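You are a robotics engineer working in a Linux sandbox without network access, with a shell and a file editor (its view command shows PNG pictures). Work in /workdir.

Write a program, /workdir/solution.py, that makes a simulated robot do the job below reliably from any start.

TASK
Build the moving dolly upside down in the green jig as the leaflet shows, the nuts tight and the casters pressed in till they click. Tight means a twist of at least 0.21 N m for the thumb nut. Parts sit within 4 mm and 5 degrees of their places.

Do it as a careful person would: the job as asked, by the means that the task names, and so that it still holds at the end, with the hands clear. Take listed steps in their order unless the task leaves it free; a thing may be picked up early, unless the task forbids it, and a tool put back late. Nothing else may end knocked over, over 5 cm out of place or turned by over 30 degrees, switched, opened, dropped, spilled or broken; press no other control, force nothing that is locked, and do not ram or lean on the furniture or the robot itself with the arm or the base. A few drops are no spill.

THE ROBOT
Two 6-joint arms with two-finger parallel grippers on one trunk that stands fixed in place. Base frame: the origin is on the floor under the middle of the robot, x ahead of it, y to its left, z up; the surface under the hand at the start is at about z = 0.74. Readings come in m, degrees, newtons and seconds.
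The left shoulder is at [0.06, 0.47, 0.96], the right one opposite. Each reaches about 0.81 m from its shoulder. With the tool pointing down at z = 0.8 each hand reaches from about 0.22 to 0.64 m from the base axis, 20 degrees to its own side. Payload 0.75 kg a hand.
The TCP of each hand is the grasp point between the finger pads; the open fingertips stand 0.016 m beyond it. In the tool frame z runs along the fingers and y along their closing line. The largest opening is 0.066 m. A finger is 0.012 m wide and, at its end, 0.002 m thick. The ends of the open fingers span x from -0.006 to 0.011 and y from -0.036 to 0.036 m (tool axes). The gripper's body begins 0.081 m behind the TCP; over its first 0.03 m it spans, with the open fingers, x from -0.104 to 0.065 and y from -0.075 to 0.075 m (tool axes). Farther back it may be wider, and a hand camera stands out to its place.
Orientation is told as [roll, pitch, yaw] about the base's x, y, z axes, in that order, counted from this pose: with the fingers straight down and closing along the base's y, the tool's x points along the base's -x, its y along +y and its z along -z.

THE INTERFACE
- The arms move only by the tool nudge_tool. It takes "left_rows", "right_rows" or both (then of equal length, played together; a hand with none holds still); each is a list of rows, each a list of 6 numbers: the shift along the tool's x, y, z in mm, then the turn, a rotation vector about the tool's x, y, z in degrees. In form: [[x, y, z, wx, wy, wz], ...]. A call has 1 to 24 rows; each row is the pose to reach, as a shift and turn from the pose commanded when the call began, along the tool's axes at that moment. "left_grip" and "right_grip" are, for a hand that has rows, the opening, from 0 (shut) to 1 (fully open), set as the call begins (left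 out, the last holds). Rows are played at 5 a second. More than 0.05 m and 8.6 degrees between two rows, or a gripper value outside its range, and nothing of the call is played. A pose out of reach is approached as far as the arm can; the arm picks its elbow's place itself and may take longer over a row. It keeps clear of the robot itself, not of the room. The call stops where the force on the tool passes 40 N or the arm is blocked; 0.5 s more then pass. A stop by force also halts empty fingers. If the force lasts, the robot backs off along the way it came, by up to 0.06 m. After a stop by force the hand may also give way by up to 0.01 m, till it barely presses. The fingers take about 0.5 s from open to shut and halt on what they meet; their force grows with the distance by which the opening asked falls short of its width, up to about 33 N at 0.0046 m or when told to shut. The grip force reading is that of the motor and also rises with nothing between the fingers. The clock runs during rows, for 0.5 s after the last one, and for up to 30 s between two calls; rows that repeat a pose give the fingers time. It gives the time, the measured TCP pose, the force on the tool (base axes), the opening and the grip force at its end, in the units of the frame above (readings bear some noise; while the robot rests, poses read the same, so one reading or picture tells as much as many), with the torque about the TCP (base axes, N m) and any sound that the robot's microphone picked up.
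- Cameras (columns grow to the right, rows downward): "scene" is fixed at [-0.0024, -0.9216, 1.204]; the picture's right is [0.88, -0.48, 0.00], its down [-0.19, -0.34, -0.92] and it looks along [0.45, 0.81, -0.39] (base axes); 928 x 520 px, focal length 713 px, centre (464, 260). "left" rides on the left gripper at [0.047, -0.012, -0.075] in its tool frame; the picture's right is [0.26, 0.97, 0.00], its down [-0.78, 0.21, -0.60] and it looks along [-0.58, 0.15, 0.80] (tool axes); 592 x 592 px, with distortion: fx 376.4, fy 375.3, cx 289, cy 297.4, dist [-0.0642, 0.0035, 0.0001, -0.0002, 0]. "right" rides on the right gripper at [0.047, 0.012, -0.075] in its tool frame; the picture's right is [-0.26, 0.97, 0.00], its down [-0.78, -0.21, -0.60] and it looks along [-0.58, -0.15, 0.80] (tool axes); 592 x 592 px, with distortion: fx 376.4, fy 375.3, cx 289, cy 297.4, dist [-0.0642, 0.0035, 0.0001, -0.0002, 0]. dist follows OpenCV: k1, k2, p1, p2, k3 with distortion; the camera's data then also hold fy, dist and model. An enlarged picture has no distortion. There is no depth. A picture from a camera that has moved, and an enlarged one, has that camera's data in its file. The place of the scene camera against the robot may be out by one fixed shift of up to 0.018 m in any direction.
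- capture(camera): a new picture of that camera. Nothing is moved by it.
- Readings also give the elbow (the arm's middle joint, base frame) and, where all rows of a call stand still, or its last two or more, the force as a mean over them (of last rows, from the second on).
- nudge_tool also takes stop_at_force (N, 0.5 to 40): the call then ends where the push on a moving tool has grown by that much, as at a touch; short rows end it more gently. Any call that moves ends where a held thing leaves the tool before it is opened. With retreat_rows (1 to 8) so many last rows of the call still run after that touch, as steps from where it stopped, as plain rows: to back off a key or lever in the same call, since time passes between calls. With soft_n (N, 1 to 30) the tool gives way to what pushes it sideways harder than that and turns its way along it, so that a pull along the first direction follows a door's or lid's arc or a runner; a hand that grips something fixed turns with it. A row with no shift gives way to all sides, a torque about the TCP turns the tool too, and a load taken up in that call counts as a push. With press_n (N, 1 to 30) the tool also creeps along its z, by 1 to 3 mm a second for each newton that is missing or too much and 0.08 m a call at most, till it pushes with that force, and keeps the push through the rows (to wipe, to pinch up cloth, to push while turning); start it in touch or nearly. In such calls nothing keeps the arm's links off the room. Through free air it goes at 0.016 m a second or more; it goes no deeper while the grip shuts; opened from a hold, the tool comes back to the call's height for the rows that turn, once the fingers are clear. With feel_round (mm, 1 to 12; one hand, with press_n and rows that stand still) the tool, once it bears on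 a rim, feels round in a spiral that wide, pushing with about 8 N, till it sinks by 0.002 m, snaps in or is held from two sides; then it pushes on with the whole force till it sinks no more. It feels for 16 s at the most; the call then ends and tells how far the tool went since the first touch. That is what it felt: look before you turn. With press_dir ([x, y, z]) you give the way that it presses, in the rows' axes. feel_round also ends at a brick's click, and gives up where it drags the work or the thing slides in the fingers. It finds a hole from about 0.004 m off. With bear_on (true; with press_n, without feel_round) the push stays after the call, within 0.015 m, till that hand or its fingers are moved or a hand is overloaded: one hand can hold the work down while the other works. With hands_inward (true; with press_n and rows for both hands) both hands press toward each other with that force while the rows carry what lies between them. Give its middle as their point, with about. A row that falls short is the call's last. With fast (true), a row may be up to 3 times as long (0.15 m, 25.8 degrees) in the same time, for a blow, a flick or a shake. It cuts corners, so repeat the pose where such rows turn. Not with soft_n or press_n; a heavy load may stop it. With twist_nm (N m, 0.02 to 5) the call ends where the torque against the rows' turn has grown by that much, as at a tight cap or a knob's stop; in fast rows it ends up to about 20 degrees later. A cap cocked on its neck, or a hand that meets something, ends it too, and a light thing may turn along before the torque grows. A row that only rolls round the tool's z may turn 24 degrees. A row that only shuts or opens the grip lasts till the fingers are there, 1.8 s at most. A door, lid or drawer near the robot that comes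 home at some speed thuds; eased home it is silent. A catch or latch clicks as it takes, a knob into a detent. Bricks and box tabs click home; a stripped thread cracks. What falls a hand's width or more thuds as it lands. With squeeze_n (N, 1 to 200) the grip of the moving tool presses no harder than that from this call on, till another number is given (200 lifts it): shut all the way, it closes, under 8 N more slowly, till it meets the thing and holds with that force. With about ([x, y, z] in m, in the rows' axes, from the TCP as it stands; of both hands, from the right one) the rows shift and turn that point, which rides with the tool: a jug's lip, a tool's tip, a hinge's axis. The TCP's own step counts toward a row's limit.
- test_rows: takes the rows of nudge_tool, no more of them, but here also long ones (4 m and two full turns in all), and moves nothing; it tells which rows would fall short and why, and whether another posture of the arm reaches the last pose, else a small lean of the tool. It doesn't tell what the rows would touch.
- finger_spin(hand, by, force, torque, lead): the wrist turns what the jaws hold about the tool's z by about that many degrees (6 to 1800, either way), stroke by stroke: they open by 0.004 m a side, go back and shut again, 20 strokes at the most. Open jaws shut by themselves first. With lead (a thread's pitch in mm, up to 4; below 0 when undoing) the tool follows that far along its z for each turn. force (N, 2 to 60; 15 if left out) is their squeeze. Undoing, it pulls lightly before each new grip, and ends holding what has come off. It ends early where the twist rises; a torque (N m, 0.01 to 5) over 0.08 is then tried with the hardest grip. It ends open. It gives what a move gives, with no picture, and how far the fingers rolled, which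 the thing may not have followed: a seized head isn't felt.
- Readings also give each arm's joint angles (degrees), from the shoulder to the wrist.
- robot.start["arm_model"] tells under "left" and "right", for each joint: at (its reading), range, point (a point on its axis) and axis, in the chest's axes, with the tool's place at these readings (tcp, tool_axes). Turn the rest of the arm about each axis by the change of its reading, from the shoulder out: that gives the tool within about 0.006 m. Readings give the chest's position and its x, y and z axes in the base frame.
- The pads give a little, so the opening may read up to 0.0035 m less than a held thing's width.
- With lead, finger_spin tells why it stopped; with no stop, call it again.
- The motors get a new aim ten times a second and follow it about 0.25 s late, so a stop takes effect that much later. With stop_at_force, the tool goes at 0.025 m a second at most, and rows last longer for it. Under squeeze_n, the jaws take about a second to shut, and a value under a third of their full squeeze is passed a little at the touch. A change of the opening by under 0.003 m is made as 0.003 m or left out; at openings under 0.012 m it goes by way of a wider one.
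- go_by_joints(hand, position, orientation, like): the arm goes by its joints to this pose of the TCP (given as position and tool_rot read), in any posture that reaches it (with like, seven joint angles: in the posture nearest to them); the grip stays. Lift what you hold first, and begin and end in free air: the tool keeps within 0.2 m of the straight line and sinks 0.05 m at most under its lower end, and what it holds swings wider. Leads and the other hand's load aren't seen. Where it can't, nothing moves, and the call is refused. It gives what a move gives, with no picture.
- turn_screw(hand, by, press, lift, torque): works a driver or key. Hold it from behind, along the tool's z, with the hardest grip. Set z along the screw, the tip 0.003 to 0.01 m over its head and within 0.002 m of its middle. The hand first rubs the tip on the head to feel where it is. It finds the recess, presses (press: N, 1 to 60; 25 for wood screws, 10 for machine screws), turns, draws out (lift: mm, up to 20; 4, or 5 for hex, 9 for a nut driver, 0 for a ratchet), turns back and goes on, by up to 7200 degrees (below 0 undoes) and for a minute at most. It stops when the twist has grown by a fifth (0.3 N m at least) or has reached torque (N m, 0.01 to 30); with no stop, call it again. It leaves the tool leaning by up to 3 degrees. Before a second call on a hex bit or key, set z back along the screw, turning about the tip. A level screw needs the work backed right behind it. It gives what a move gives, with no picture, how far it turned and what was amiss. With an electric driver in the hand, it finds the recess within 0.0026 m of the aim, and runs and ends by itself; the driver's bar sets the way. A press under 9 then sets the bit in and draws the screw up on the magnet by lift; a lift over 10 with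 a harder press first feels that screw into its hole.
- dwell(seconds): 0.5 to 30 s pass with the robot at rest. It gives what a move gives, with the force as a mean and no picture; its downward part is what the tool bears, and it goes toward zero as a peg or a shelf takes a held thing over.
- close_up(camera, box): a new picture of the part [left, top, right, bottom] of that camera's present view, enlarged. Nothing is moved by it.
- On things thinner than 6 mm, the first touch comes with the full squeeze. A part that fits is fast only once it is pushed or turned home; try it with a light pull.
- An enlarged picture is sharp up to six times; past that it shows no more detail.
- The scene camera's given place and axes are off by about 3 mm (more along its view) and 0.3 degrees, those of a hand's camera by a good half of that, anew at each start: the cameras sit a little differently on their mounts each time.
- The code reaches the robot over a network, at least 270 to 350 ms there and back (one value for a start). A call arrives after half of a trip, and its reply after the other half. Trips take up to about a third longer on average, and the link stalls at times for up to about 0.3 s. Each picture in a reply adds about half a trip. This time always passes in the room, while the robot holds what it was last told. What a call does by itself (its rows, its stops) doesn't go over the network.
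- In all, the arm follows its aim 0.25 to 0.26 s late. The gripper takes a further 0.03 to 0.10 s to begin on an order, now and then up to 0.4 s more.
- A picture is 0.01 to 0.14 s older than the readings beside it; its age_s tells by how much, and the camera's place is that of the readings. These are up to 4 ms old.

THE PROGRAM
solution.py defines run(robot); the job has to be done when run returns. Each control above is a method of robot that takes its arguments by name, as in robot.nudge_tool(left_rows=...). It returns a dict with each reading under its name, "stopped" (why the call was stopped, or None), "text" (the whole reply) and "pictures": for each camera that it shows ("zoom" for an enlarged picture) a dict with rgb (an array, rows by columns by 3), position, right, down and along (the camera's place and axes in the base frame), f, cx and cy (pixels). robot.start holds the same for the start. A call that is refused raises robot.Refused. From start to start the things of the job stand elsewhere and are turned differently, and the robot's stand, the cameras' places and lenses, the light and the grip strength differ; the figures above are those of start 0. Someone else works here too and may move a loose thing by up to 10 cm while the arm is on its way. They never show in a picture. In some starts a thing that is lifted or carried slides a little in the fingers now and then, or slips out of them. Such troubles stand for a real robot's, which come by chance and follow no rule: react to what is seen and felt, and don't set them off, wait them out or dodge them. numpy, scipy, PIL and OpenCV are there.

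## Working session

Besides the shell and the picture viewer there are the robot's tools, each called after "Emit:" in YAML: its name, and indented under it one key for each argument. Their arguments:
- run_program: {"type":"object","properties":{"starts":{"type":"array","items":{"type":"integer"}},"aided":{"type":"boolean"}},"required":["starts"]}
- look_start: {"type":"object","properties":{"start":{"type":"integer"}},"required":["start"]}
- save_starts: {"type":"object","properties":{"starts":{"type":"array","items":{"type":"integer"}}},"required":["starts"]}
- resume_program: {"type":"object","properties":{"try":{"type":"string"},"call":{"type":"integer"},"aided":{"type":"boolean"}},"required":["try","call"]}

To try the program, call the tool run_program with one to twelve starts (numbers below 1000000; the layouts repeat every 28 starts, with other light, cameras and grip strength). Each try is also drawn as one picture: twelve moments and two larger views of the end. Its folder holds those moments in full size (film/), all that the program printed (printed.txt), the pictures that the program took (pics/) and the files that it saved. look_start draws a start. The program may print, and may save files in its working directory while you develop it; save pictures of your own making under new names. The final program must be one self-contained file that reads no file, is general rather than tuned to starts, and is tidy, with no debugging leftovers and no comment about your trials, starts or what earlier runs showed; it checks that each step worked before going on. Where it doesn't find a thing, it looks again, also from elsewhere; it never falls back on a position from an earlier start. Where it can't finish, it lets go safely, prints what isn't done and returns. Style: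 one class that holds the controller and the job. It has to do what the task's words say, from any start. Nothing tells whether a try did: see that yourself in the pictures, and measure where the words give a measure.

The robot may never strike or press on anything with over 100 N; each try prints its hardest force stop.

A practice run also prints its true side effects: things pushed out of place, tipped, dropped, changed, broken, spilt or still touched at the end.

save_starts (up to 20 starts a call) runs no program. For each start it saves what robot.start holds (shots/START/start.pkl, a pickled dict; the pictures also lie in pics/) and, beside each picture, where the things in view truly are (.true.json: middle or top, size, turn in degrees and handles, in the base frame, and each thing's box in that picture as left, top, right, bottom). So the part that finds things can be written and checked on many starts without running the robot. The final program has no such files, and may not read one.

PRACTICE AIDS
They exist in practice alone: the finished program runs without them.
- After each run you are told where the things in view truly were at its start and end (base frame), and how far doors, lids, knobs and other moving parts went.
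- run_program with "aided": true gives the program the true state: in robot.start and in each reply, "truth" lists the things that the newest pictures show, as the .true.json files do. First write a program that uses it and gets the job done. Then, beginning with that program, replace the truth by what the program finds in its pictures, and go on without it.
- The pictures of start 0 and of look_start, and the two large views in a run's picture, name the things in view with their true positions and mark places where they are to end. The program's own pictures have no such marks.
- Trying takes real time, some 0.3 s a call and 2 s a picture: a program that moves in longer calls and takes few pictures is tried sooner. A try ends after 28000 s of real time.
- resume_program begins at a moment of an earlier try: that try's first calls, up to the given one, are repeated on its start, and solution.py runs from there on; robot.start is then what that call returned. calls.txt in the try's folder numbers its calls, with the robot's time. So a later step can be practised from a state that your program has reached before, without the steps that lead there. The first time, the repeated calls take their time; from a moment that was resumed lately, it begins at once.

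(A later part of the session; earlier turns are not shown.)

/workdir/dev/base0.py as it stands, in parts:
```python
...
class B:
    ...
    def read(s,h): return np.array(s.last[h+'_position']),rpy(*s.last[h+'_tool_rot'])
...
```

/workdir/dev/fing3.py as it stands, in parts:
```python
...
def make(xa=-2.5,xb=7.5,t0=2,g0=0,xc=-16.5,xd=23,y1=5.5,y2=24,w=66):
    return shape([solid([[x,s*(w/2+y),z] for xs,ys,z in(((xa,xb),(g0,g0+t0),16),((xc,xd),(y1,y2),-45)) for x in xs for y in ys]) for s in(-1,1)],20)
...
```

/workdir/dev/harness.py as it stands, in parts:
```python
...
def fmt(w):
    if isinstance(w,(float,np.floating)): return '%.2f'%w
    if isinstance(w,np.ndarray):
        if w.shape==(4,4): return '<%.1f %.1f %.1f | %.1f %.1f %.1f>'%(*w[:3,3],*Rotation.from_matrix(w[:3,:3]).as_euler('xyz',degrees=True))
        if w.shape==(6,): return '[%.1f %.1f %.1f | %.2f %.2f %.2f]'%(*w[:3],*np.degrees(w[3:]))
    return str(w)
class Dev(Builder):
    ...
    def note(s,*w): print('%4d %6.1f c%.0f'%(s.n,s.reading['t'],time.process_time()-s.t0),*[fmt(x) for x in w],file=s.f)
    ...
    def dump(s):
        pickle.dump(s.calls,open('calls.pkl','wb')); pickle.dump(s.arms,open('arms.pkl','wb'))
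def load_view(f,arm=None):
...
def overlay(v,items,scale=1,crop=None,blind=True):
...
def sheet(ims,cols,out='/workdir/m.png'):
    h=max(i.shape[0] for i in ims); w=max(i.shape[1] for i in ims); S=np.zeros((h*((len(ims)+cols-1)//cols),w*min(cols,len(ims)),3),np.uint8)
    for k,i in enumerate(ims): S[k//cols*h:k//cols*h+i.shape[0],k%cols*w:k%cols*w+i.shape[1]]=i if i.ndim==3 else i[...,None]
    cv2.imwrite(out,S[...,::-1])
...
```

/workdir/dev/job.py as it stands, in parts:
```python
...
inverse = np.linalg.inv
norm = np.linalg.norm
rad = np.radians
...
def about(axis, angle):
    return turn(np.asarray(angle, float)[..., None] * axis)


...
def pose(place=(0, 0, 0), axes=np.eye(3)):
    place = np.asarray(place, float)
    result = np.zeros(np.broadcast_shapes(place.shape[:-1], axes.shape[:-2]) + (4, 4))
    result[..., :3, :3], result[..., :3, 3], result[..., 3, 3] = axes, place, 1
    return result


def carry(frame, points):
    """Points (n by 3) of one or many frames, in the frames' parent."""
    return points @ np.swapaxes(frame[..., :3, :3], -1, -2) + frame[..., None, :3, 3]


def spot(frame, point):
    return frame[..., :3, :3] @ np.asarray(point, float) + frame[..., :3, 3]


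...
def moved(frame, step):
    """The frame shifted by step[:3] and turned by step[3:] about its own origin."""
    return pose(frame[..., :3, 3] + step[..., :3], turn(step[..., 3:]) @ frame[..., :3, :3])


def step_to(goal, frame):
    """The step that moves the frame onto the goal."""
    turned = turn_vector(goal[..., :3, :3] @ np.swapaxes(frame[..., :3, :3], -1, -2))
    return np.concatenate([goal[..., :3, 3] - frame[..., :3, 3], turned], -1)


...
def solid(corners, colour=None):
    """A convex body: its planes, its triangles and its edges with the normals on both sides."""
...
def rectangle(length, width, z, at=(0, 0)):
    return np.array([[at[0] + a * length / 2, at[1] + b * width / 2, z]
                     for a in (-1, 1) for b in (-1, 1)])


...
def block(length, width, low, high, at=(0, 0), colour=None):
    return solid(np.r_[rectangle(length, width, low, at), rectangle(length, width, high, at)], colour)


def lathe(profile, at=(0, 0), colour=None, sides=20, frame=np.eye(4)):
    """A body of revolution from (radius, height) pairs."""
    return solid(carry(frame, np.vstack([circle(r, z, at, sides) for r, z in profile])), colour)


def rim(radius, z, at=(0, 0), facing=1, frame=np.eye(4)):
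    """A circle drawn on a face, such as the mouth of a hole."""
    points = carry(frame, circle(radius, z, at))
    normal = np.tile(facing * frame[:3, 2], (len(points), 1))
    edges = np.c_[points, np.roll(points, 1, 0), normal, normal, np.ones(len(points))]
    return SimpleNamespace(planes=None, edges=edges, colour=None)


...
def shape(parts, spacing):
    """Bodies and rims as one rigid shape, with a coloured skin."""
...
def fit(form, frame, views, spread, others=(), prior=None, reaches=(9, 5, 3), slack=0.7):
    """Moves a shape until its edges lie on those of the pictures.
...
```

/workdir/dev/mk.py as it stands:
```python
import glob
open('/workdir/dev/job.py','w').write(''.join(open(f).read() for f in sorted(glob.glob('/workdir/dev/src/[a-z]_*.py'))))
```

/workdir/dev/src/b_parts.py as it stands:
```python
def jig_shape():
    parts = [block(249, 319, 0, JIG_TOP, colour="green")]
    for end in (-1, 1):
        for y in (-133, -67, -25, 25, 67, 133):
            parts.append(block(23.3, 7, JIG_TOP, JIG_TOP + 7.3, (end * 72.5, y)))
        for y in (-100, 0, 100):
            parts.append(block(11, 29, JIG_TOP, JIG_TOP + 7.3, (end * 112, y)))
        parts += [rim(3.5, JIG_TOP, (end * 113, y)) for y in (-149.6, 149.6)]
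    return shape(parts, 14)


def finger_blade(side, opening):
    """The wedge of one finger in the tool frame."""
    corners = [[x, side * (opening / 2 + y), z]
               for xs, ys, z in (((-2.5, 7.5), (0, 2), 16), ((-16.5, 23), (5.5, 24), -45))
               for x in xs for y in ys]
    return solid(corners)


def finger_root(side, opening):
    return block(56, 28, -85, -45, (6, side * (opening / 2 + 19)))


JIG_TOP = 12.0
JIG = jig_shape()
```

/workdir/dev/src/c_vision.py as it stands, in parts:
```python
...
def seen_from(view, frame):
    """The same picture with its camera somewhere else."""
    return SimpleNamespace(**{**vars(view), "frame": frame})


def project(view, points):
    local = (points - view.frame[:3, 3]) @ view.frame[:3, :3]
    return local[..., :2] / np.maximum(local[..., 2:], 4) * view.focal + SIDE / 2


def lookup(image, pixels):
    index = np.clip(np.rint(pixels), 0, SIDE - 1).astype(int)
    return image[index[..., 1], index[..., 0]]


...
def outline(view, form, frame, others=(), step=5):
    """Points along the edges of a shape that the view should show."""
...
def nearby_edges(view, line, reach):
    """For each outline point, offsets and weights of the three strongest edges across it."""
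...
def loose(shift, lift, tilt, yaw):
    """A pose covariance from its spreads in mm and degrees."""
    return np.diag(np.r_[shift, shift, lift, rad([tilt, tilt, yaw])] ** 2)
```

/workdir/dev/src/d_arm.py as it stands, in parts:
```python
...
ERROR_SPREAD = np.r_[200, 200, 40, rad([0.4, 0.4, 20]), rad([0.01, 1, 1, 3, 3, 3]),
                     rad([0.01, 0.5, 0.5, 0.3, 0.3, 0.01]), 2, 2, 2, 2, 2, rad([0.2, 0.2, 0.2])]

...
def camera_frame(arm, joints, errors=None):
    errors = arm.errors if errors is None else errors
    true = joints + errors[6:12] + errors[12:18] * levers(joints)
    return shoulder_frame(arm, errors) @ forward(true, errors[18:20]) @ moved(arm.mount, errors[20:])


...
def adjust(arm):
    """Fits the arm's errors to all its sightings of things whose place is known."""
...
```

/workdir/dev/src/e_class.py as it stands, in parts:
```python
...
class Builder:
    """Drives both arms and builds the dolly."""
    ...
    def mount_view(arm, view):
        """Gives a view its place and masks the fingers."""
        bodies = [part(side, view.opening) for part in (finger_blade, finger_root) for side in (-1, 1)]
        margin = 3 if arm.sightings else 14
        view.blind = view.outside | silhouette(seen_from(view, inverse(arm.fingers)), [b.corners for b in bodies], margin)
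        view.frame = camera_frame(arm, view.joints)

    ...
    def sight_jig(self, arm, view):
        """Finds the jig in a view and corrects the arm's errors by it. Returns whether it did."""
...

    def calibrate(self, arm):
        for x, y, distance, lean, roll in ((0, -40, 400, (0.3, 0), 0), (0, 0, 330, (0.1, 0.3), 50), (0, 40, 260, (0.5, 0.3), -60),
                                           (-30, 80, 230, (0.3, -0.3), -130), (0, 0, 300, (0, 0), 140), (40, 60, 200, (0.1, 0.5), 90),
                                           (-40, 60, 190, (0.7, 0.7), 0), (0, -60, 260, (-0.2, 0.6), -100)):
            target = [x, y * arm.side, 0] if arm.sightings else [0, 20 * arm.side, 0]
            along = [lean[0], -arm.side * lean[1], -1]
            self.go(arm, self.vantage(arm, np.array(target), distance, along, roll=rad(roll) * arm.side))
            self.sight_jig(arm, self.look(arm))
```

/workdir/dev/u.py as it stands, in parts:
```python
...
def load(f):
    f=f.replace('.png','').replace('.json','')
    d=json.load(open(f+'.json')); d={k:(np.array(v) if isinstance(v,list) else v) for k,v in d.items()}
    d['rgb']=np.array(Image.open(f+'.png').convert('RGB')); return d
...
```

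View /workdir/m.png

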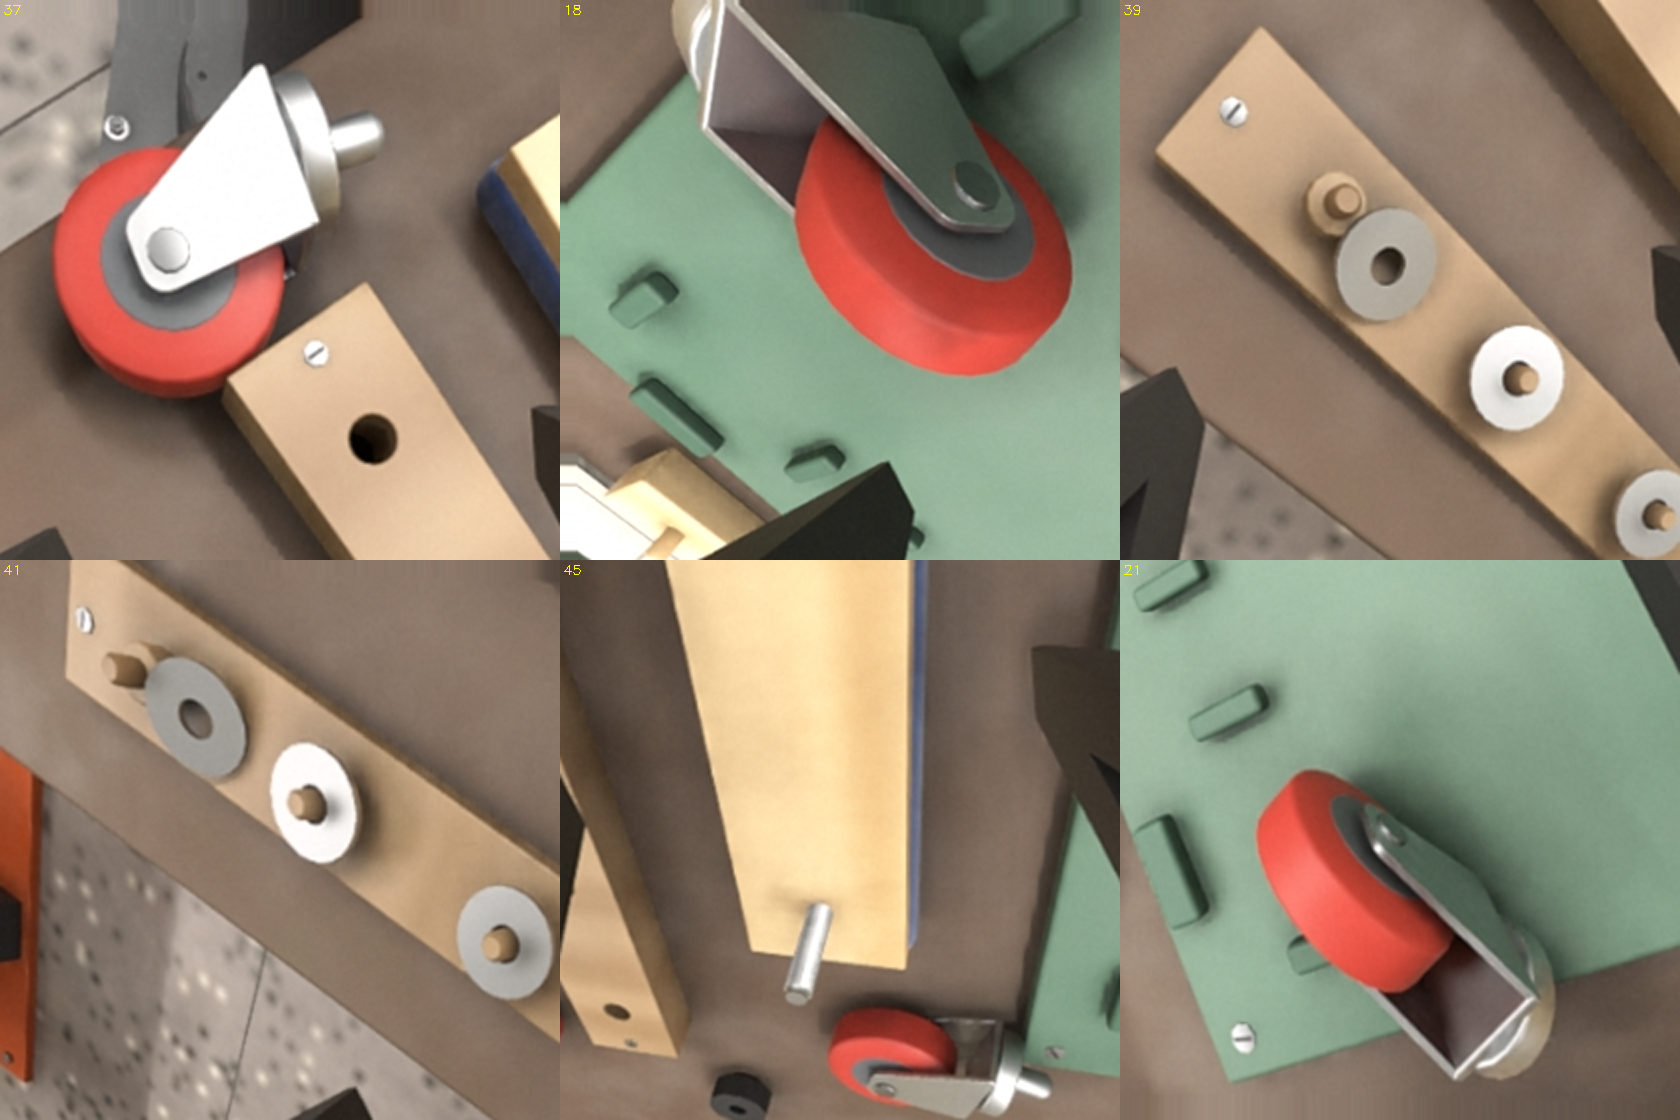

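```bash
cd /workdir && cat >> dev/harness.py <<'E'
def tune2(make,par,groups,keys,spread,reaches=(8,6,4,3,3),slack=.5):
    """groups: list of [frame, prior, views, others]; make returns list of parts"""
    par=dict(par); P=len(keys)
    def pts(par): return np.vstack([p.corners if p.planes is not None else p.edges[:,:3] for p in make(**par)])
    for reach in reaches:
        form=shape(make(**par),10); C=pts(par); dC=np.stack([(pts({**par,k:par[k]+.01})-C)/.01 for k in keys],-1)
        E=form.edges; ia=norm(E[:,None,:3]-C,axis=2).argmin(1); ib=norm(E[:,None,3:6]-C,axis=2).argmin(1)
        H=np.eye(P)*1.0; g=np.zeros(P); Q=[]
        for G in groups:
            f=fit(form,G[0],G[2],spread,G[3],prior=G[1],reaches=(reach,),slack=slack); G[0]=T=f.frame; Q.append(f.quality)
            n=P+6+2*len(G[2]); h=np.zeros((n,n)); b=np.zeros(n); h[P:P+6,P:P+6]=4*inverse(spread); b[P:P+6]=h[P:P+6,P:P+6]@step_to(G[1],T)
            for k,v in enumerate(G[2]):
                h[P+6+2*k:P+8+2*k,P+6+2*k:P+8+2*k]=np.eye(2)*4/(slack*v.focal/norm(v.frame[:3,3]-T[:3,3])+1e-3)**2
                o=outline(v,form,T,G[3],2.5)
                if len(o.points)<5: continue
                off,w=nearby_edges(v,o,reach+2); w=w*np.exp(-.5*(off/(reach/2.2))**2); W=w.sum(1); r=(w*off).sum(1)/(W+1e-9); W=W/(W+.15)
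                run=E[:,3:6]-E[:,:3]; s=np.clip(((o.points[:,None]-E[:,:3])*run).sum(2)/(run*run).sum(1),0,1); e=norm(E[:,:3]+s[...,None]*run-o.points[:,None],axis=2).argmin(1); s=s[np.arange(len(e)),e][:,None,None]
                wd=carry(T,o.points); rate=((project(v,wd+.01*np.eye(3)[:,None])-o.pixels)*o.across).sum(2).T*100
                J=np.zeros((len(e),n)); J[:,:P]=np.einsum('ni,nip->np',rate@T[:3,:3],(1-s)*dC[ia[e]]+s*dC[ib[e]]); J[:,P:P+6]=np.c_[rate,np.cross(wd-T[:3,3],rate)]; J[:,P+6+2*k:P+8+2*k]=o.across
                h+=J.T@(J*W[:,None]); b+=J.T@(W*r)
            S=h[:P,P:]@inverse(h[P:,P:]); H+=h[:P,:P]-S@h[P:,:P]; g+=b[:P]-S@b[P:]
        d=np.linalg.solve(H,g)*1.3
        for k,x in zip(keys,d): par[k]=round(float(par[k]+x),2)
    print({k:par[k] for k in keys},'q',np.round(Q,2),flush=True)
    return par
def run_views(run):
    arms={x.name:x for x in pickle.load(open(f'/workdir/runs/{run}/arms.pkl','rb'))}
    import glob
    return [load_view(f,arms[pickle.load(open(f,'rb'))['arm']]) for f in sorted(glob.glob(f'/workdir/runs/{run}/v*.pkl'))]
def truth(n,off=(447,-76,740)):
    import json,glob
    seen={}
    for f in glob.glob(f'/workdir/shots/{n%28}/pics/*.true.json'):
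        for t in json.load(open(f))['things']: seen[tuple(t['centre'])]=SimpleNamespace(name=t['name'],p=np.array(t['centre'])*1000-off,yaw=t['yaw'],tilt=t['tilt'])
    return list(seen.values())
def near_views(V,p,dmax=330,r=0):
    return [v for v in V if norm(v.frame[:3,3]-p)<dmax and (p-v.frame[:3,3])@v.frame[:3,2]>30 and (np.abs(project(v,p)-320)<290+r).all() and (r or not lookup(v.blind,project(v,p)))]
def crop(v,p,size,items,px=280,blind=False):
    w=size*v.focal/((p-v.frame[:3,3])@v.frame[:3,2]); c=project(v,p); w=max(int(w),8); return overlay(v,items,px/w,(c[0]-w/2,c[1]-w/2,w),blind)
E
cat > dev/dims1.py <<'E'
import sys; sys.path.insert(0,'/workdir/dev')
from harness import *
def board(L=320,W=50,H=18,rh=4.7,rm=4.7,xh=100,xs=142,rs=5,rr=12):
    return [block(L,W,0,H),rim(rm,H)]+[rim(r,H,(s*x,0)) for s in(-1,1) for r,x in((rh,xh),(rs,xs),(rr,xs))]
def rail(L=210,W=56,H=22,hc=9,Lc=210,Wc=56,rs=4,xs=75,top=55,rt=3):
    return [block(L,W,hc,H),block(Lc,Wc,0,hc)]+[lathe([(rs,H),(rs,top-2),(rt,top)],(s*xs,0)) for s in(-1,1)]
def slat(L=210,W=40,H=22,rs=4,xs=75,top=38,rt=3):
    return [block(L,W,0,H)]+[lathe([(rs,H),(rs,top-3),(rt,top)],(s*xs,0)) for s in(-1,1)]
def rack(L=285,W=40,H=20,rh=5,dx=75,xs=133,rs=2.5):
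    return [block(L,W,0,H)]+[rim(rh,H,(s*dx,0)) for s in(-1.5,-.5,.5,1.5)]+[rim(rs,H,(s*xs,0)) for s in(-1,1)]
def holder(L=240,W=32,H=6,r1=7,h1=16,r2=3.7,h2=24,dx=60):
    return [block(L,W,0,H)]+[lathe([(r,a),(r,b)],(s*dx,0)) for s in(-1.5,-.5,.5,1.5) for r,a,b in((r1,H,h1),(r2,h1,h2))]
def washer(R=13,r=4.6): return [lathe([(R,-1),(R,1)],sides=24),rim(r,1)]
def nut(R=14.5,r=4,H=15,R2=14.5): return [lathe([(R,0),(R,H-1),(R2,H)],sides=10),rim(r,H)]
import inspect
dflt=lambda f:{k:p.default for k,p in inspect.signature(f).parameters.items()}
if __name__=='__main__':
  D={n:run_views(f'010_start{n}') for n in(0,7)}; ims=[]
  for name,make,dy in(('long board',board,0),('carpeted rail',rail,90),('middle slat',slat,90),('rack',rack,0),('holder',holder,0),('thumb nut',nut,0),('washer',washer,0)):
    G=[]
    for n,V in D.items():
        TT=[t for t in truth(n) if t.name==name and t.tilt<5]
        if name=='rack': TT=[SimpleNamespace(p=np.array([3,-324.,0]),yaw=0)]
        if name=='holder': TT=[SimpleNamespace(p=np.array([3,-417.,0]),yaw=0)]
        for t in TT:
            T=pose(t.p*[1,1,name=='washer'],about(Z,rad(t.yaw+dy))); form=shape(make(),10); vs=near_views(V,t.p,380 if form.size>50 else 260,100*(form.size>50))
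            if not vs: continue
            f=fit(form,T,vs,loose(4,.5,.3,1.5 if form.size>50 else 20),reaches=(16,9,5,3)); print(name,n,fmt(f.frame),fmt(step_to(f.frame,T)),round(f.quality,2),len(vs))
            G.append([f.frame,T,vs,[]])
    par=dflt(make)
    for i in range(2): par=tune2(make,par,G,list(par),loose(4,.3 if name!='washer' else 1,.3,2 if form.size>50 else 20))
    T=G[0][0]; v=min(G[0][2],key=lambda v:norm(v.frame[:3,3]-T[:3,3])); form=shape(make(**par),10)
    ims.append(overlay(v,[(form,T)],.7) if form.size>50 else crop(v,T[:3,3],60,[(form,T)],448))
  sheet(ims,4)
E
python3 dev/dims1.py
```

```text
long board 0 <10.2 209.2 0.1 | 0.1 -0.0 -2.1> [2.2 2.2 0.1 | 0.10 -0.02 -0.12] 0.74 9
long board 0 <20.1 292.4 0.1 | -0.0 -0.0 1.0> [2.1 2.4 0.1 | -0.03 -0.01 -0.03] 0.76 9
long board 7 <-12.0 221.7 0.7 | 0.2 0.0 3.2> [2.0 1.7 0.7 | 0.22 0.04 0.19] 0.74 10
long board 7 <105.9 329.1 0.8 | 0.2 0.1 2.4> [1.9 1.1 0.8 | 0.17 0.13 0.42] 0.72 6
{'L': 320.8, 'W': 50.21, 'H': 17.31, 'rh': 4.51, 'rm': 4.39, 'xh': 100.22, 'xs': 142.4, 'rs': 5.08, 'rr': 12.09} q [0.75 0.77 0.77 0.72]
{'L': 320.79, 'W': 50.21, 'H': 17.31, 'rh': 4.51, 'rm': 4.39, 'xh': 100.22, 'xs': 142.4, 'rs': 5.08, 'rr': 12.08} q [0.75 0.77 0.77 0.72]
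carpeted rail 0 <-40.7 -229.7 -1.8 | 1.2 -0.3 0.0> [1.3 0.3 -1.8 | 1.23 -0.26 0.04] 0.39 12
carpeted rail 0 <40.9 439.8 -2.5 | 0.6 0.3 -137.7> [1.9 0.8 -2.5 | -0.23 -0.67 0.31] 0.52 5
carpeted rail 7 <-70.6 -226.1 -0.7 | 0.7 -0.4 7.0> [1.4 -0.1 -0.7 | 0.75 -0.30 0.01] 0.41 12
carpeted rail 7 <55.9 418.8 -0.7 | 0.1 -0.2 176.9> [2.9 2.8 -0.7 | -0.12 0.25 -0.12] 0.41 5
{'L': 206.8, 'W': 52.12, 'H': 21.78, 'hc': 8.96, 'Lc': 204.32, 'Wc': 50.07, 'rs': 2.64, 'xs': 77.48, 'top': 55.27, 'rt': 3.03} q [0.53 0.56 0.46 0.6 ]
{'L': 206.56, 'W': 52.11, 'H': 22.22, 'hc': 14.38, 'Lc': 203.83, 'Wc': 46.99, 'rs': 2.95, 'xs': 78.03, 'top': 55.8, 'rt': 3.16} q [0.67 0.67 0.6  0.66]
middle slat 0 <180.1 18.0 -1.1 | -0.4 -0.0 90.7> [3.1 2.0 -1.1 | 0.03 -0.43 -0.28] 0.57 13
middle slat 7 <151.5 44.5 -0.7 | -0.7 -0.2 92.1> [2.5 1.5 -0.7 | 0.23 -0.66 0.06] 0.56 17
{'L': 210.48, 'W': 39.89, 'H': 19.94, 'rs': 3.75, 'xs': 78.26, 'top': 37.29, 'rt': 2.73} q [0.74 0.64]
{'L': 210.46, 'W': 39.89, 'H': 19.94, 'rs': 3.74, 'xs': 78.26, 'top': 37.31, 'rt': 2.83} q [0.74 0.64]
rack 0 <5.5 -321.0 -0.5 | 0.0 -0.1 0.0> [2.5 3.0 -0.5 | 0.04 -0.13 0.04] 0.73 8
rack 7 <5.3 -321.8 -0.5 | 0.1 -0.1 0.0> [2.3 2.2 -0.5 | 0.12 -0.08 0.04] 0.65 9
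{'L': 285.89, 'W': 40.22, 'H': 18.83, 'rh': 5.49, 'dx': 75.23, 'xs': 136.31, 'rs': 0.74} q [0.76 0.69]
{'L': 285.89, 'W': 40.22, 'H': 18.83, 'rh': 5.49, 'dx': 75.23, 'xs': 136.84, 'rs': 0.2} q [0.77 0.7 ]
holder 0 <5.0 -415.4 0.9 | -0.3 -0.0 0.1> [2.0 1.6 0.9 | -0.33 -0.01 0.13] 0.38 8
holder 7 <5.1 -416.6 0.3 | -0.1 0.0 0.2> [2.1 0.4 0.3 | -0.12 0.05 0.18] 0.3 8
{'L': 250.87, 'W': 36.0, 'H': 4.75, 'r1': 4.31, 'h1': 16.0, 'r2': 3.99, 'h2': 19.15, 'dx': 60.52} q [0.62 0.51]
{'L': 250.81, 'W': 35.96, 'H': 5.23, 'r1': 4.07, 'h1': 16.29, 'r2': 4.1, 'h2': 16.3, 'dx': 60.28} q [0.65 0.53]
thumb nut 0 <-165.0 -89.1 0.0 | 0.0 -0.0 -124.7> [2.0 0.9 0.0 | -0.02 0.01 1.33] 0.49 1
thumb nut 0 <197.6 -283.2 0.1 | -0.0 0.0 84.8> [2.6 0.8 0.1 | -0.01 0.00 9.83] 0.61 1
thumb nut 7 <116.4 -378.7 0.1 | 0.0 -0.1 -29.1> [2.4 -0.7 0.1 | -0.03 -0.07 6.91] 0.43 2
thumb nut 7 <10.3 -384.7 0.0 | -0.0 0.0 98.8> [2.3 -0.7 0.0 | -0.01 -0.03 -1.18] 0.47 3
thumb nut 7 <125.3 -453.6 0.1 | 0.0 0.0 -175.1> [2.3 -0.6 0.1 | -0.02 -0.02 10.91] 0.5 1
thumb nut 7 <113.7 -253.8 0.0 | 0.0 -0.0 57.1> [1.7 0.2 0.0 | 0.02 0.04 -2.93] 0.44 1
{'R': 13.79, 'r': 3.98, 'H': 13.5, 'R2': 14.73} q [0.59 0.69 0.57 0.58 0.65 0.69]
{'R': 13.82, 'r': 3.98, 'H': 13.48, 'R2': 14.74} q [0.69 0.69 0.57 0.61 0.65 0.69]
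washer 0 <-24.7 -416.5 17.1 | -0.0 0.0 -90.4> [2.3 0.5 0.1 | 0.00 0.02 -0.37] 0.71 3
washer 0 <35.3 -416.5 17.1 | 0.0 0.0 -93.2> [2.3 0.5 0.1 | 0.00 -0.01 -3.20] 0.65 3
washer 0 <95.6 -416.2 17.0 | -0.0 -0.0 -88.7> [2.6 0.8 -0.0 | -0.02 0.00 1.29] 0.73 2
washer 7 <-25.2 -417.5 17.4 | 0.1 0.0 -90.2> [1.8 -0.5 0.4 | 0.03 -0.07 -0.19] 0.69 3
washer 7 <35.1 -417.4 17.3 | -0.0 -0.0 -90.8> [2.1 -0.4 0.3 | -0.02 0.01 -0.75] 0.64 3
washer 7 <94.9 -417.3 17.2 | -0.0 -0.0 -89.8> [1.9 -0.3 0.2 | -0.04 0.00 0.21] 0.71 1
{'R': 13.02, 'r': 4.5} q [0.71 0.65 0.72 0.7  0.65 0.71]
{'R': 13.02, 'r': 4.5} q [0.7  0.65 0.72 0.7  0.65 0.7 ]
```

View /workdir/m.png

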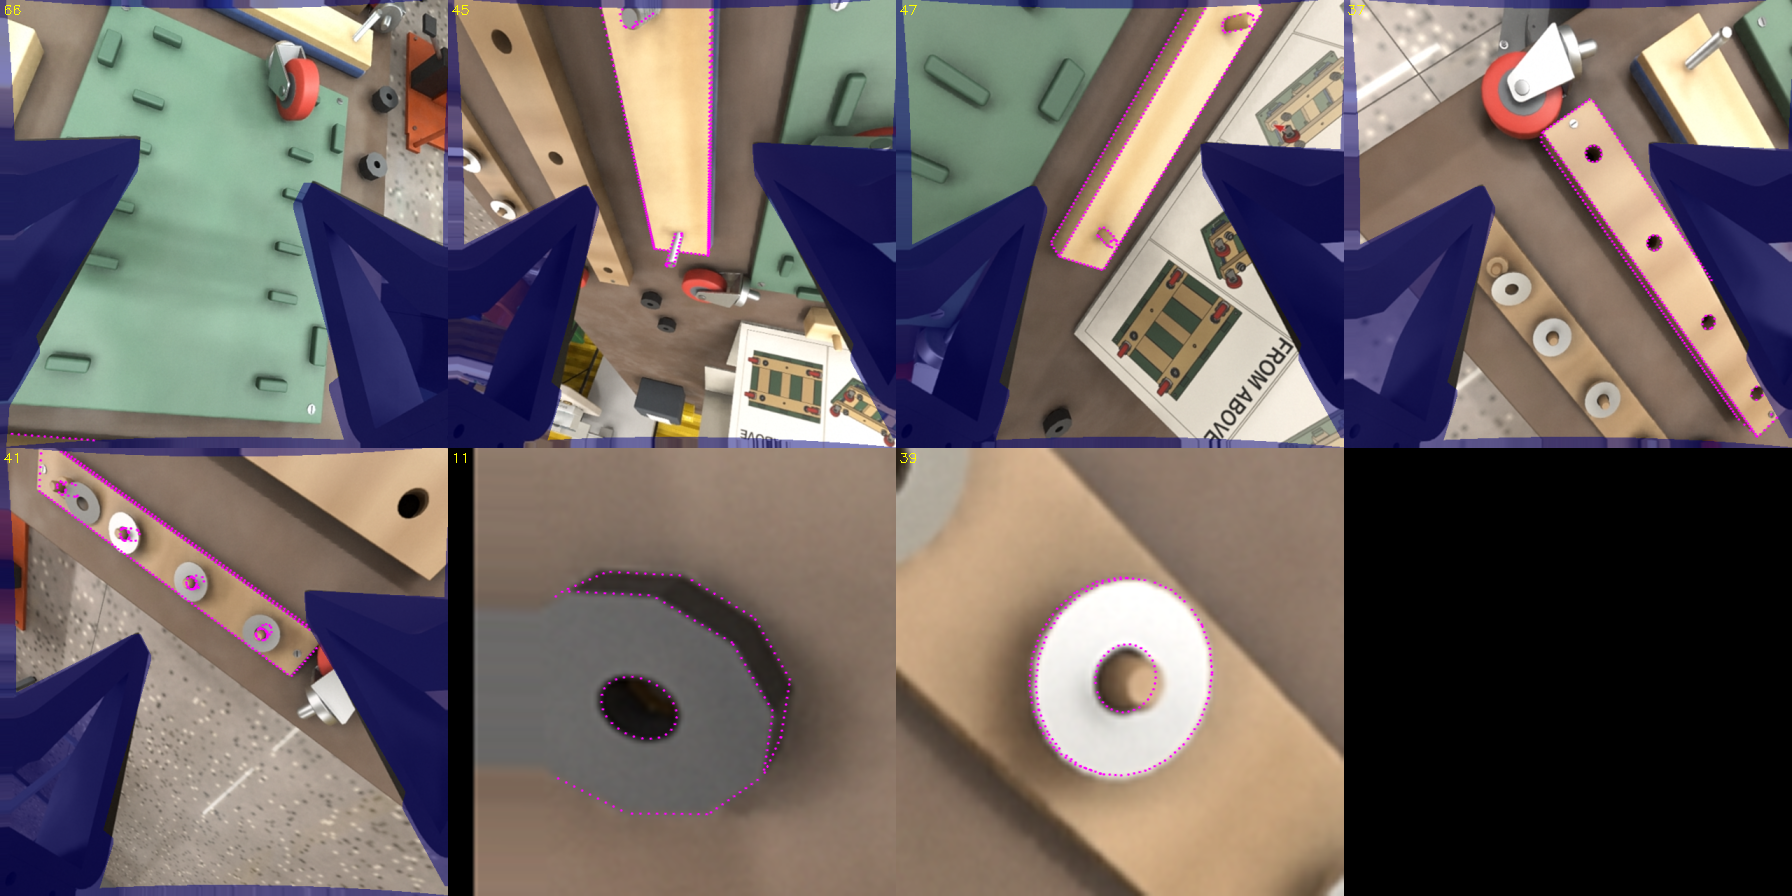

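```bash
cd /workdir && python3 - <<'E'
import re
p='dev/src/b_parts.py'; s=open(p).read()
s=s.replace("block(249, 319,","block(248.2, 318.1,").replace("(((-2.5, 7.5), (0, 2), 16), ((-16.5, 23), (5.5, 24), -45))","(((-1.8, 7.8), (0.2, 3.4), 16), ((-23.7, 20.4), (6.3, 28.8), -45))")
s=s.replace("block(56, 28, -85, -45, (6, side * (opening / 2 + 19)))","block(60, 29, -85, -45, (3, side * (opening / 2 + 20.5)))")
open(p,'w').write(s)
p='dev/src/d_arm.py'; s=open(p).read()
s=s.replace("2, 2, 2, 2, 2, rad([0.2, 0.2, 0.2])]","1, 1, 0.6, 0.6, 0.6, rad([0.2, 0.2, 0.2])]").replace("moved(arm.mount, errors[20:])","moved(inverse(arm.fingers), errors[20:])")
open(p,'w').write(s)
p='dev/src/e_class.py'; s=open(p).read()
s=s.replace("""    def calibrate(self, arm):
""","""    def sight_fingers(self, arm, views):
        \"\"\"Finds where the fingers are from the camera: they alone stay dark in all views.\"\"\"
        blades = shape([finger_blade(side, views[0].opening) for side in (-1, 1)], 20)
        blades.edges = blades.edges[blades.edges[:, [2, 5]].max(1) > 0]
        view = seen_from(views[0], arm.mount)
        view.tone, view.blind = np.minimum(np.max([v.tone for v in views], 0), 175), view.outside
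        found = fit(blades, np.eye(4), [view], loose(2, 2, 0.1, 0.1), reaches=(28, 16, 8, 4), slack=0)
        self.note("fingers", found.quality, found.frame)
        arm.fingers = inverse(arm.mount) @ found.frame
        adjust(arm)

    def calibrate(self, arm):
""")
open(p,'w').write(s)
E
python3 dev/mk.py; cat > dev/recal.py <<'E'
import sys,glob; sys.path.insert(0,'/workdir/dev')
from harness import *
for run in sys.argv[1:]:
    n=int(run.split('start')[1]); b=Builder(SimpleNamespace(start=pickle.load(open(f'shots/{n}/start.pkl','rb')))); b.note=lambda *w:print(*[fmt(x) for x in w]) if w[0]=='fingers' else 0
    old={a.name:a for a in pickle.load(open(f'runs/{run}/arms.pkl','rb'))}; V=run_views(run)
    for a in b.arms:
        a.mount=old[a.name].mount; a.fingers=inverse(a.mount); vs=[v for v in V if v.arm==a.name][:8]
        for v in vs: b.mount_view(a,v); b.sight_jig(a,v)
        b.sight_fingers(a,vs); print(adjust(a),'len',a.errors[18:23],'flex',np.degrees(a.errors[13:17]),'base',fmt(a.errors[:6]))
    pickle.dump(b.arms,open(f'runs/{run}/arms.pkl','wb'))
E
python3 dev/recal.py 010_start0 010_start7
cat > dev/dims2.py <<'E'
import sys; sys.path.insert(0,'/workdir/dev')
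from harness import *
from dims1 import board,slat,rack,nut,dflt
def jig(px=248.2,py=318.1,sx=23.3,sy=7,ex=11,ey=29,h=7.3,xs=72.3,xe=111.7,ya=33,yb=25,y0=100,sr=3.5,scx=112.7,scy=149.2,t=12):
    return [block(px,py,12-t,12)]+[block(sx,sy,12,12+h,(a*xs,y)) for a in(-1,1) for y in(-y0-ya,-y0+ya,-yb,yb,y0-ya,y0+ya)]+[block(ex,ey,12,12+h,(a*xe,y)) for a in(-1,1) for y in(-y0,0,y0)]+[rim(sr,12.5,(a*scx,b*scy)) for a in(-1,1) for b in(-1,1)]
def rail(L=206,W=52,H=20,hc=8.5,Lc=210,Wc=56,rs=4,xs=78,top=55,rt=3,zc=6):
    return [block(L,W,hc,H),solid(np.r_[rectangle(Lc-4,Wc-4,0),rectangle(Lc,Wc,2),rectangle(Lc,Wc,zc),rectangle(Lc-3,Wc-3,hc)])]+[lathe([(rs,H),(rs,top-1.5),(rt,top)],(s*xs,0)) for s in(-1,1)]
def holder(L=250,W=36,H=6,dx=60,xs=117):
    return [block(L,W,0,H)]+[rim(3,H,(s*xs,0)) for s in(-1,1)]
D={n:run_views(f'010_start{n}') for n in(0,7)}; ims=[]
par=dflt(jig); G=[[np.eye(4),np.eye(4),[v],[]] for V in D.values() for v in V[:8]]
tune2(jig,par,G,[k for k in par if k!='py'],loose(1,1,.2,.2),reaches=(4,3,3,3),slack=0)
for name,make,dy in(('long board',board,0),('carpeted rail',rail,90),('middle slat',slat,90),('rack',rack,0),('holder',holder,0)):
    G=[]
    for n,V in D.items():
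        TT=[t for t in truth(n,(445,-77,740)) if t.name==name and t.tilt<5]
        if name=='rack': TT=[SimpleNamespace(p=np.array([5,-321.,0]),yaw=0)]
        if name=='holder': TT=[SimpleNamespace(p=np.array([5,-416.,0]),yaw=0)]
        for t in TT:
            T=pose(t.p*[1,1,0],about(Z,rad(t.yaw+dy))); form=shape(make(),10); vs=near_views(V,t.p,380,100)
            f=fit(form,T,vs,loose(4,1,.3,1.5),reaches=(9,5,3)); print(name,n,fmt(f.frame),fmt(step_to(f.frame,T)),round(f.quality,2),len(vs))
            G.append([f.frame,T,vs,[]])
    par=dflt(make)
    par=tune2(make,par,G,list(par),loose(4,1,.3,2),reaches=(4,4,3,3,3)); print([round(g[0][2,3],1) for g in G])
    if make==rail:
        for g in G[:2]:
            for s in(-1,1):
                p=spot(g[0],[s*85,0,25]); vs=sorted(near_views(g[2],p),key=lambda v:norm(v.frame[:3,3]-p))
                ims+=[crop(v,p,90,[(shape(make(**par),10),g[0])],330) for v in vs[:1]]
sheet(ims,4)
E
python3 dev/dims2.py
```

```text
fingers 0.70 <-0.2 -0.3 2.8 | -0.1 0.0 0.1>
[0.9  0.5  0.56 0.46 0.6  0.52 0.81 0.52] len [-0.76  0.14  0.8   0.59 -0.02] flex [-0.28  0.2   0.21 -0.04] base [15.1 77.5 0.8 | 0.02 0.34 0.05]
fingers 0.71 <1.8 1.3 0.1 | -0.0 -0.0 -0.0>
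[0.44 0.4  0.51 0.52 0.73 0.19 0.51 0.4 ] len [-0.21 -0.02  0.25  1.23 -0.52] flex [-0.19  0.04 -0.    0.03] base [3.2 74.3 0.5 | 0.05 0.02 -0.76]
fingers 0.71 <-1.0 1.1 -1.6 | 0.0 -0.0 -0.0>
[0.69 0.64 0.57 0.46 0.87 1.33 0.67 0.56] len [-0.13  0.31 -0.94  0.44 -0.12] flex [-0.22  0.11 -0.04 -0.08] base [2.7 75.4 0.9 | 0.12 0.14 -0.47]
fingers 0.65 <0.5 -0.4 -4.9 | -0.0 0.0 -0.0>
[0.63 0.7  0.68 0.69 0.86 0.38 0.51 0.2 ] len [-0.12 -0.08 -0.36 -0.09 -0.81] flex [-0.26  0.09  0.07  0.02] base [-0.1 78.5 1.3 | -0.16 0.04 0.45]
{'px': 248.24, 'sx': 23.82, 'sy': 7.04, 'ex': 10.62, 'ey': 29.02, 'h': 7.04, 'xs': 72.51, 'xe': 111.95, 'ya': 33.07, 'yb': 24.93, 'y0': 100.02, 'sr': 3.52, 'scx': 113.02, 'scy': 149.07, 't': 2.14} q [0.67 0.68 0.66 0.64 0.67 0.66 0.68 0.65 0.62 0.62 0.59 0.59 0.62 0.6  0.64 0.61]
long board 0 <10.3 209.2 -0.3 | 0.1 0.0 -2.1> [0.3 1.2 -0.3 | 0.12 -0.00 -0.11] 0.75 9
long board 0 <20.1 292.1 -0.6 | -0.1 0.0 1.0> [0.1 1.1 -0.6 | -0.09 0.04 -0.02] 0.76 9
long board 7 <-12.0 221.7 0.3 | 0.2 0.0 3.2> [0.0 0.7 0.3 | 0.22 0.03 0.18] 0.74 10
long board 7 <105.9 329.3 -0.2 | 0.1 0.1 2.5> [-0.1 0.3 -0.2 | 0.08 0.11 0.45] 0.72 5
{'L': 320.37, 'W': 50.13, 'H': 16.98, 'rh': 4.51, 'rm': 4.4, 'xh': 100.05, 'xs': 142.2, 'rs': 5.1, 'rr': 12.08} q [0.76 0.77 0.78 0.74]
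[np.float64(0.7), np.float64(0.2), np.float64(1.2), np.float64(0.6)]
carpeted rail 0 <-40.0 -228.3 0.9 | -0.1 0.0 0.0> [0.0 0.7 0.9 | -0.09 0.04 0.03] 0.57 12
carpeted rail 0 <41.5 440.7 -0.1 | 0.2 0.0 -137.7> [0.5 0.7 -0.1 | -0.12 -0.15 0.35] 0.59 5
carpeted rail 7 <-69.7 -225.3 1.0 | -0.2 -0.0 6.6> [0.3 -0.3 1.0 | -0.20 -0.06 -0.41] 0.49 12
carpeted rail 7 <54.9 417.9 0.9 | -0.2 0.0 177.0> [-0.1 0.9 0.9 | 0.17 -0.03 -0.04] 0.62 5
{'L': 206.37, 'W': 52.02, 'H': 20.99, 'hc': 12.99, 'Lc': 207.5, 'Wc': 54.84, 'rs': 3.4, 'xs': 78.14, 'top': 54.39, 'rt': 3.07, 'zc': 7.04} q [0.71 0.68 0.63 0.67]
[np.float64(0.3), np.float64(-0.6), np.float64(-0.0), np.float64(0.7)]
middle slat 0 <180.3 18.0 -1.7 | -0.4 -0.0 90.7> [1.3 1.0 -1.7 | 0.02 -0.38 -0.31] 0.58 13
middle slat 7 <151.5 44.5 -1.3 | -0.6 -0.2 92.0> [0.5 0.5 -1.3 | 0.18 -0.59 0.05] 0.56 16
{'L': 209.98, 'W': 39.86, 'H': 19.62, 'rs': 3.73, 'xs': 78.08, 'top': 36.73, 'rt': 2.69} q [0.75 0.66]
[np.float64(1.1), np.float64(1.2)]
rack 0 <4.9 -320.5 -1.0 | -0.0 -0.1 0.0> [-0.1 0.5 -1.0 | -0.03 -0.07 0.03] 0.74 9
rack 7 <4.9 -321.3 -1.0 | 0.1 0.0 0.0> [-0.1 -0.3 -1.0 | 0.09 0.01 0.04] 0.66 10
{'L': 285.21, 'W': 40.1, 'H': 18.71, 'rh': 5.45, 'dx': 75.07, 'xs': 135.18, 'rs': 1.66} q [0.76 0.7 ]
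[np.float64(0.3), np.float64(0.1)]
holder 0 <4.9 -415.7 -0.2 | -0.0 -0.0 0.1> [-0.1 0.3 -0.2 | -0.02 -0.02 0.09] 0.68 8
holder 7 <4.8 -416.5 -0.0 | -0.1 -0.1 0.0> [-0.2 -0.5 -0.0 | -0.14 -0.10 0.05] 0.56 8
{'L': 250.25, 'W': 35.82, 'H': 3.82, 'dx': 60.0, 'xs': 118.51} q [0.68 0.55]
[np.float64(1.9), np.float64(2.0)]
```

View /workdir/m.png

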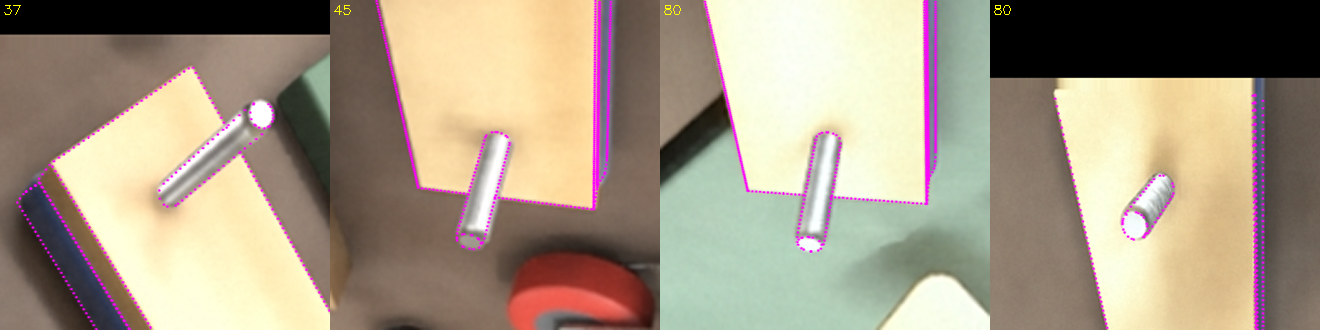

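```bash
cd /workdir
cat > dev/col1.py <<'E'
import sys; sys.path.insert(0,'/workdir/dev')
from harness import *
for n in (0,7):
    V=run_views(f'010_start{n}'); T=truth(n,(445,-77,740))
    g=np.array([[x,y,0.] for x in range(-190,220,10) for y in range(-470,480,10)])
    for v in V[::2]:
        def med(P,r=None):
            P=np.array(P).reshape(-1,3); uv=project(v,P); ok=((np.abs(uv-320)<300).all(1))&~lookup(v.blind,uv)&((P-v.frame[:3,3])@v.frame[:3,2]>20)
            return np.median(lookup(v.rgb,uv[ok]),0).astype(int) if ok.any() else ''
        tab=g[((np.abs(g[:,0])>135)|(np.abs(g[:,1])>170))]
        print(n,v.arm[0],v.n,'mean',int(v.rgb[~v.outside].mean()),'tab',med(tab),'jig',med(g[(np.abs(g[:,0])<60)&(np.abs(g[:,1])<140)]+[0,0,12]),'wood',med([t.p*[1,1,0]+[15,0,20] for t in T if t.name in('long board','carpeted rail','middle slat')]),'rack',med([[x,-310,19] for x in range(-120,130,20)]),'nut',med([t.p+[8,0,7] for t in T if t.name=='thumb nut']),'wash',med([t.p+[0,9,1] for t in T if t.name=='washer']))
E
python3 dev/col1.py
```

```text
0 r 5 mean 115 tab [135 114  98] jig [125 152 129] wood [255 232 179] rack  nut  wash 
0 r 9 mean 128 tab [147 121 103] jig [160 191 163] wood  rack [226 189 150] nut [91 88 82] wash 
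0 r 14 mean 111 tab [140 119 105] jig [153 182 157] wood [255 255 222] rack  nut [93 90 90] wash 
0 r 18 mean 125 tab [171 149 127] jig [156 186 158] wood [255 255 239] rack  nut  wash 
0 r 23 mean 108 tab [112  94  83] jig [124 149 127] wood [243 219 173] rack [166 136 100] nut [95 94 92] wash [108 105  99]
0 r 27 mean 124 tab [145 121 104] jig  wood [255 255 221] rack [218 182 144] nut  wash [214 212 206]
0 r 31 mean 106 tab [131 110  96] jig  wood  rack [212 180 145] nut [107 107 105] wash [191 191 186]
0 r 35 mean 121 tab [135 113  98] jig [145 163 144] wood [255 253 210] rack [216 178 137] nut  wash [165 162 158]
0 r 39 mean 115 tab [142 120 102] jig  wood  rack [235 201 162] nut  wash [192 187 178]
0 r 43 mean 106 tab [148 122 104] jig  wood  rack [233 195 154] nut  wash [181 178 175]
0 r 47 mean 115 tab [145 120  85] jig  wood [255 236 190] rack  nut [78 76 72] wash 
0 l 52 mean 118 tab [142 122 105] jig [134 169 145] wood [248 253 227] rack [224 199 156] nut [77 79 80] wash [187 188 183]
0 l 56 mean 132 tab [170 153 135] jig [140 176 152] wood [251 254 231] rack  nut  wash 
0 l 61 mean 122 tab [146 127 112] jig [131 167 142] wood [255 255 254] rack [210 180 136] nut [ 97 100 100] wash 
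0 l 66 mean 123 tab [141 124 109] jig [144 180 155] wood  rack  nut [118 121 122] wash 
0 l 70 mean 124 tab [134 120 105] jig [120 152 130] wood [236 223 174] rack  nut  wash 
0 l 74 mean 115 tab [138 125 110] jig  wood  rack  nut  wash 
0 l 78 mean 121 tab [135 118  97] jig  wood [242 230 188] rack  nut  wash 
7 r 5 mean 102 tab [118 100  88] jig [109 133 115] wood [213 204 169] rack  nut  wash 
7 r 9 mean 109 tab [116  97  84] jig [124 150 130] wood  rack [177 150 121] nut [86 83 82] wash 
7 r 14 mean 94 tab [126 108  96] jig [132 157 138] wood  rack  nut  wash 
7 r 18 mean 105 tab [129 112  96] jig [121 147 128] wood [238 231 191] rack  nut  wash 
7 r 23 mean 125 tab [117  99  88] jig [144 171 151] wood [252 239 203] rack [173 142 107] nut [64 63 63] wash [116 113 110]
7 r 27 mean 101 tab [116  98  86] jig  wood [246 231 191] rack [187 156 125] nut [70 70 70] wash [164 157 155]
7 r 31 mean 86 tab [110  94  83] jig  wood  rack [181 154 127] nut [75 74 74] wash [160 160 161]
7 r 35 mean 103 tab [113  94  83] jig [138 162 143] wood [245 224 180] rack [182 152 118] nut [70 68 69] wash [142 140 139]
7 r 39 mean 95 tab [114  96  84] jig  wood  rack [192 165 137] nut [73 72 71] wash [162 160 156]
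7 r 43 mean 92 tab [112  93  83] jig  wood  rack [178 151 124] nut [58 57 56] wash 
7 r 47 mean 119 tab [139 118 103] jig [129 153 134] wood [245 238 200] rack  nut  wash 
7 l 52 mean 132 tab [159 129 110] jig [155 181 151] wood [253 254 229] rack [248 201 156] nut [134 125 121] wash [186 171 160]
7 l 56 mean 138 tab [181 150 127] jig [157 180 152] wood [254 255 240] rack  nut  wash 
7 l 61 mean 129 tab [166 135 116] jig [149 174 145] wood [255 255 236] rack [246 202 160] nut  wash 
7 l 66 mean 117 tab [146 118 100] jig [142 166 139] wood  rack  nut  wash 
7 l 70 mean 136 tab [151 126 110] jig [146 169 142] wood [254 244 195] rack  nut  wash 
7 l 74 mean 131 tab [170 142 122] jig  wood [255 255 213] rack  nut  wash 
7 l 78 mean 137 tab [195 166 119] jig  wood [255 255 253] rack  nut  wash 
```

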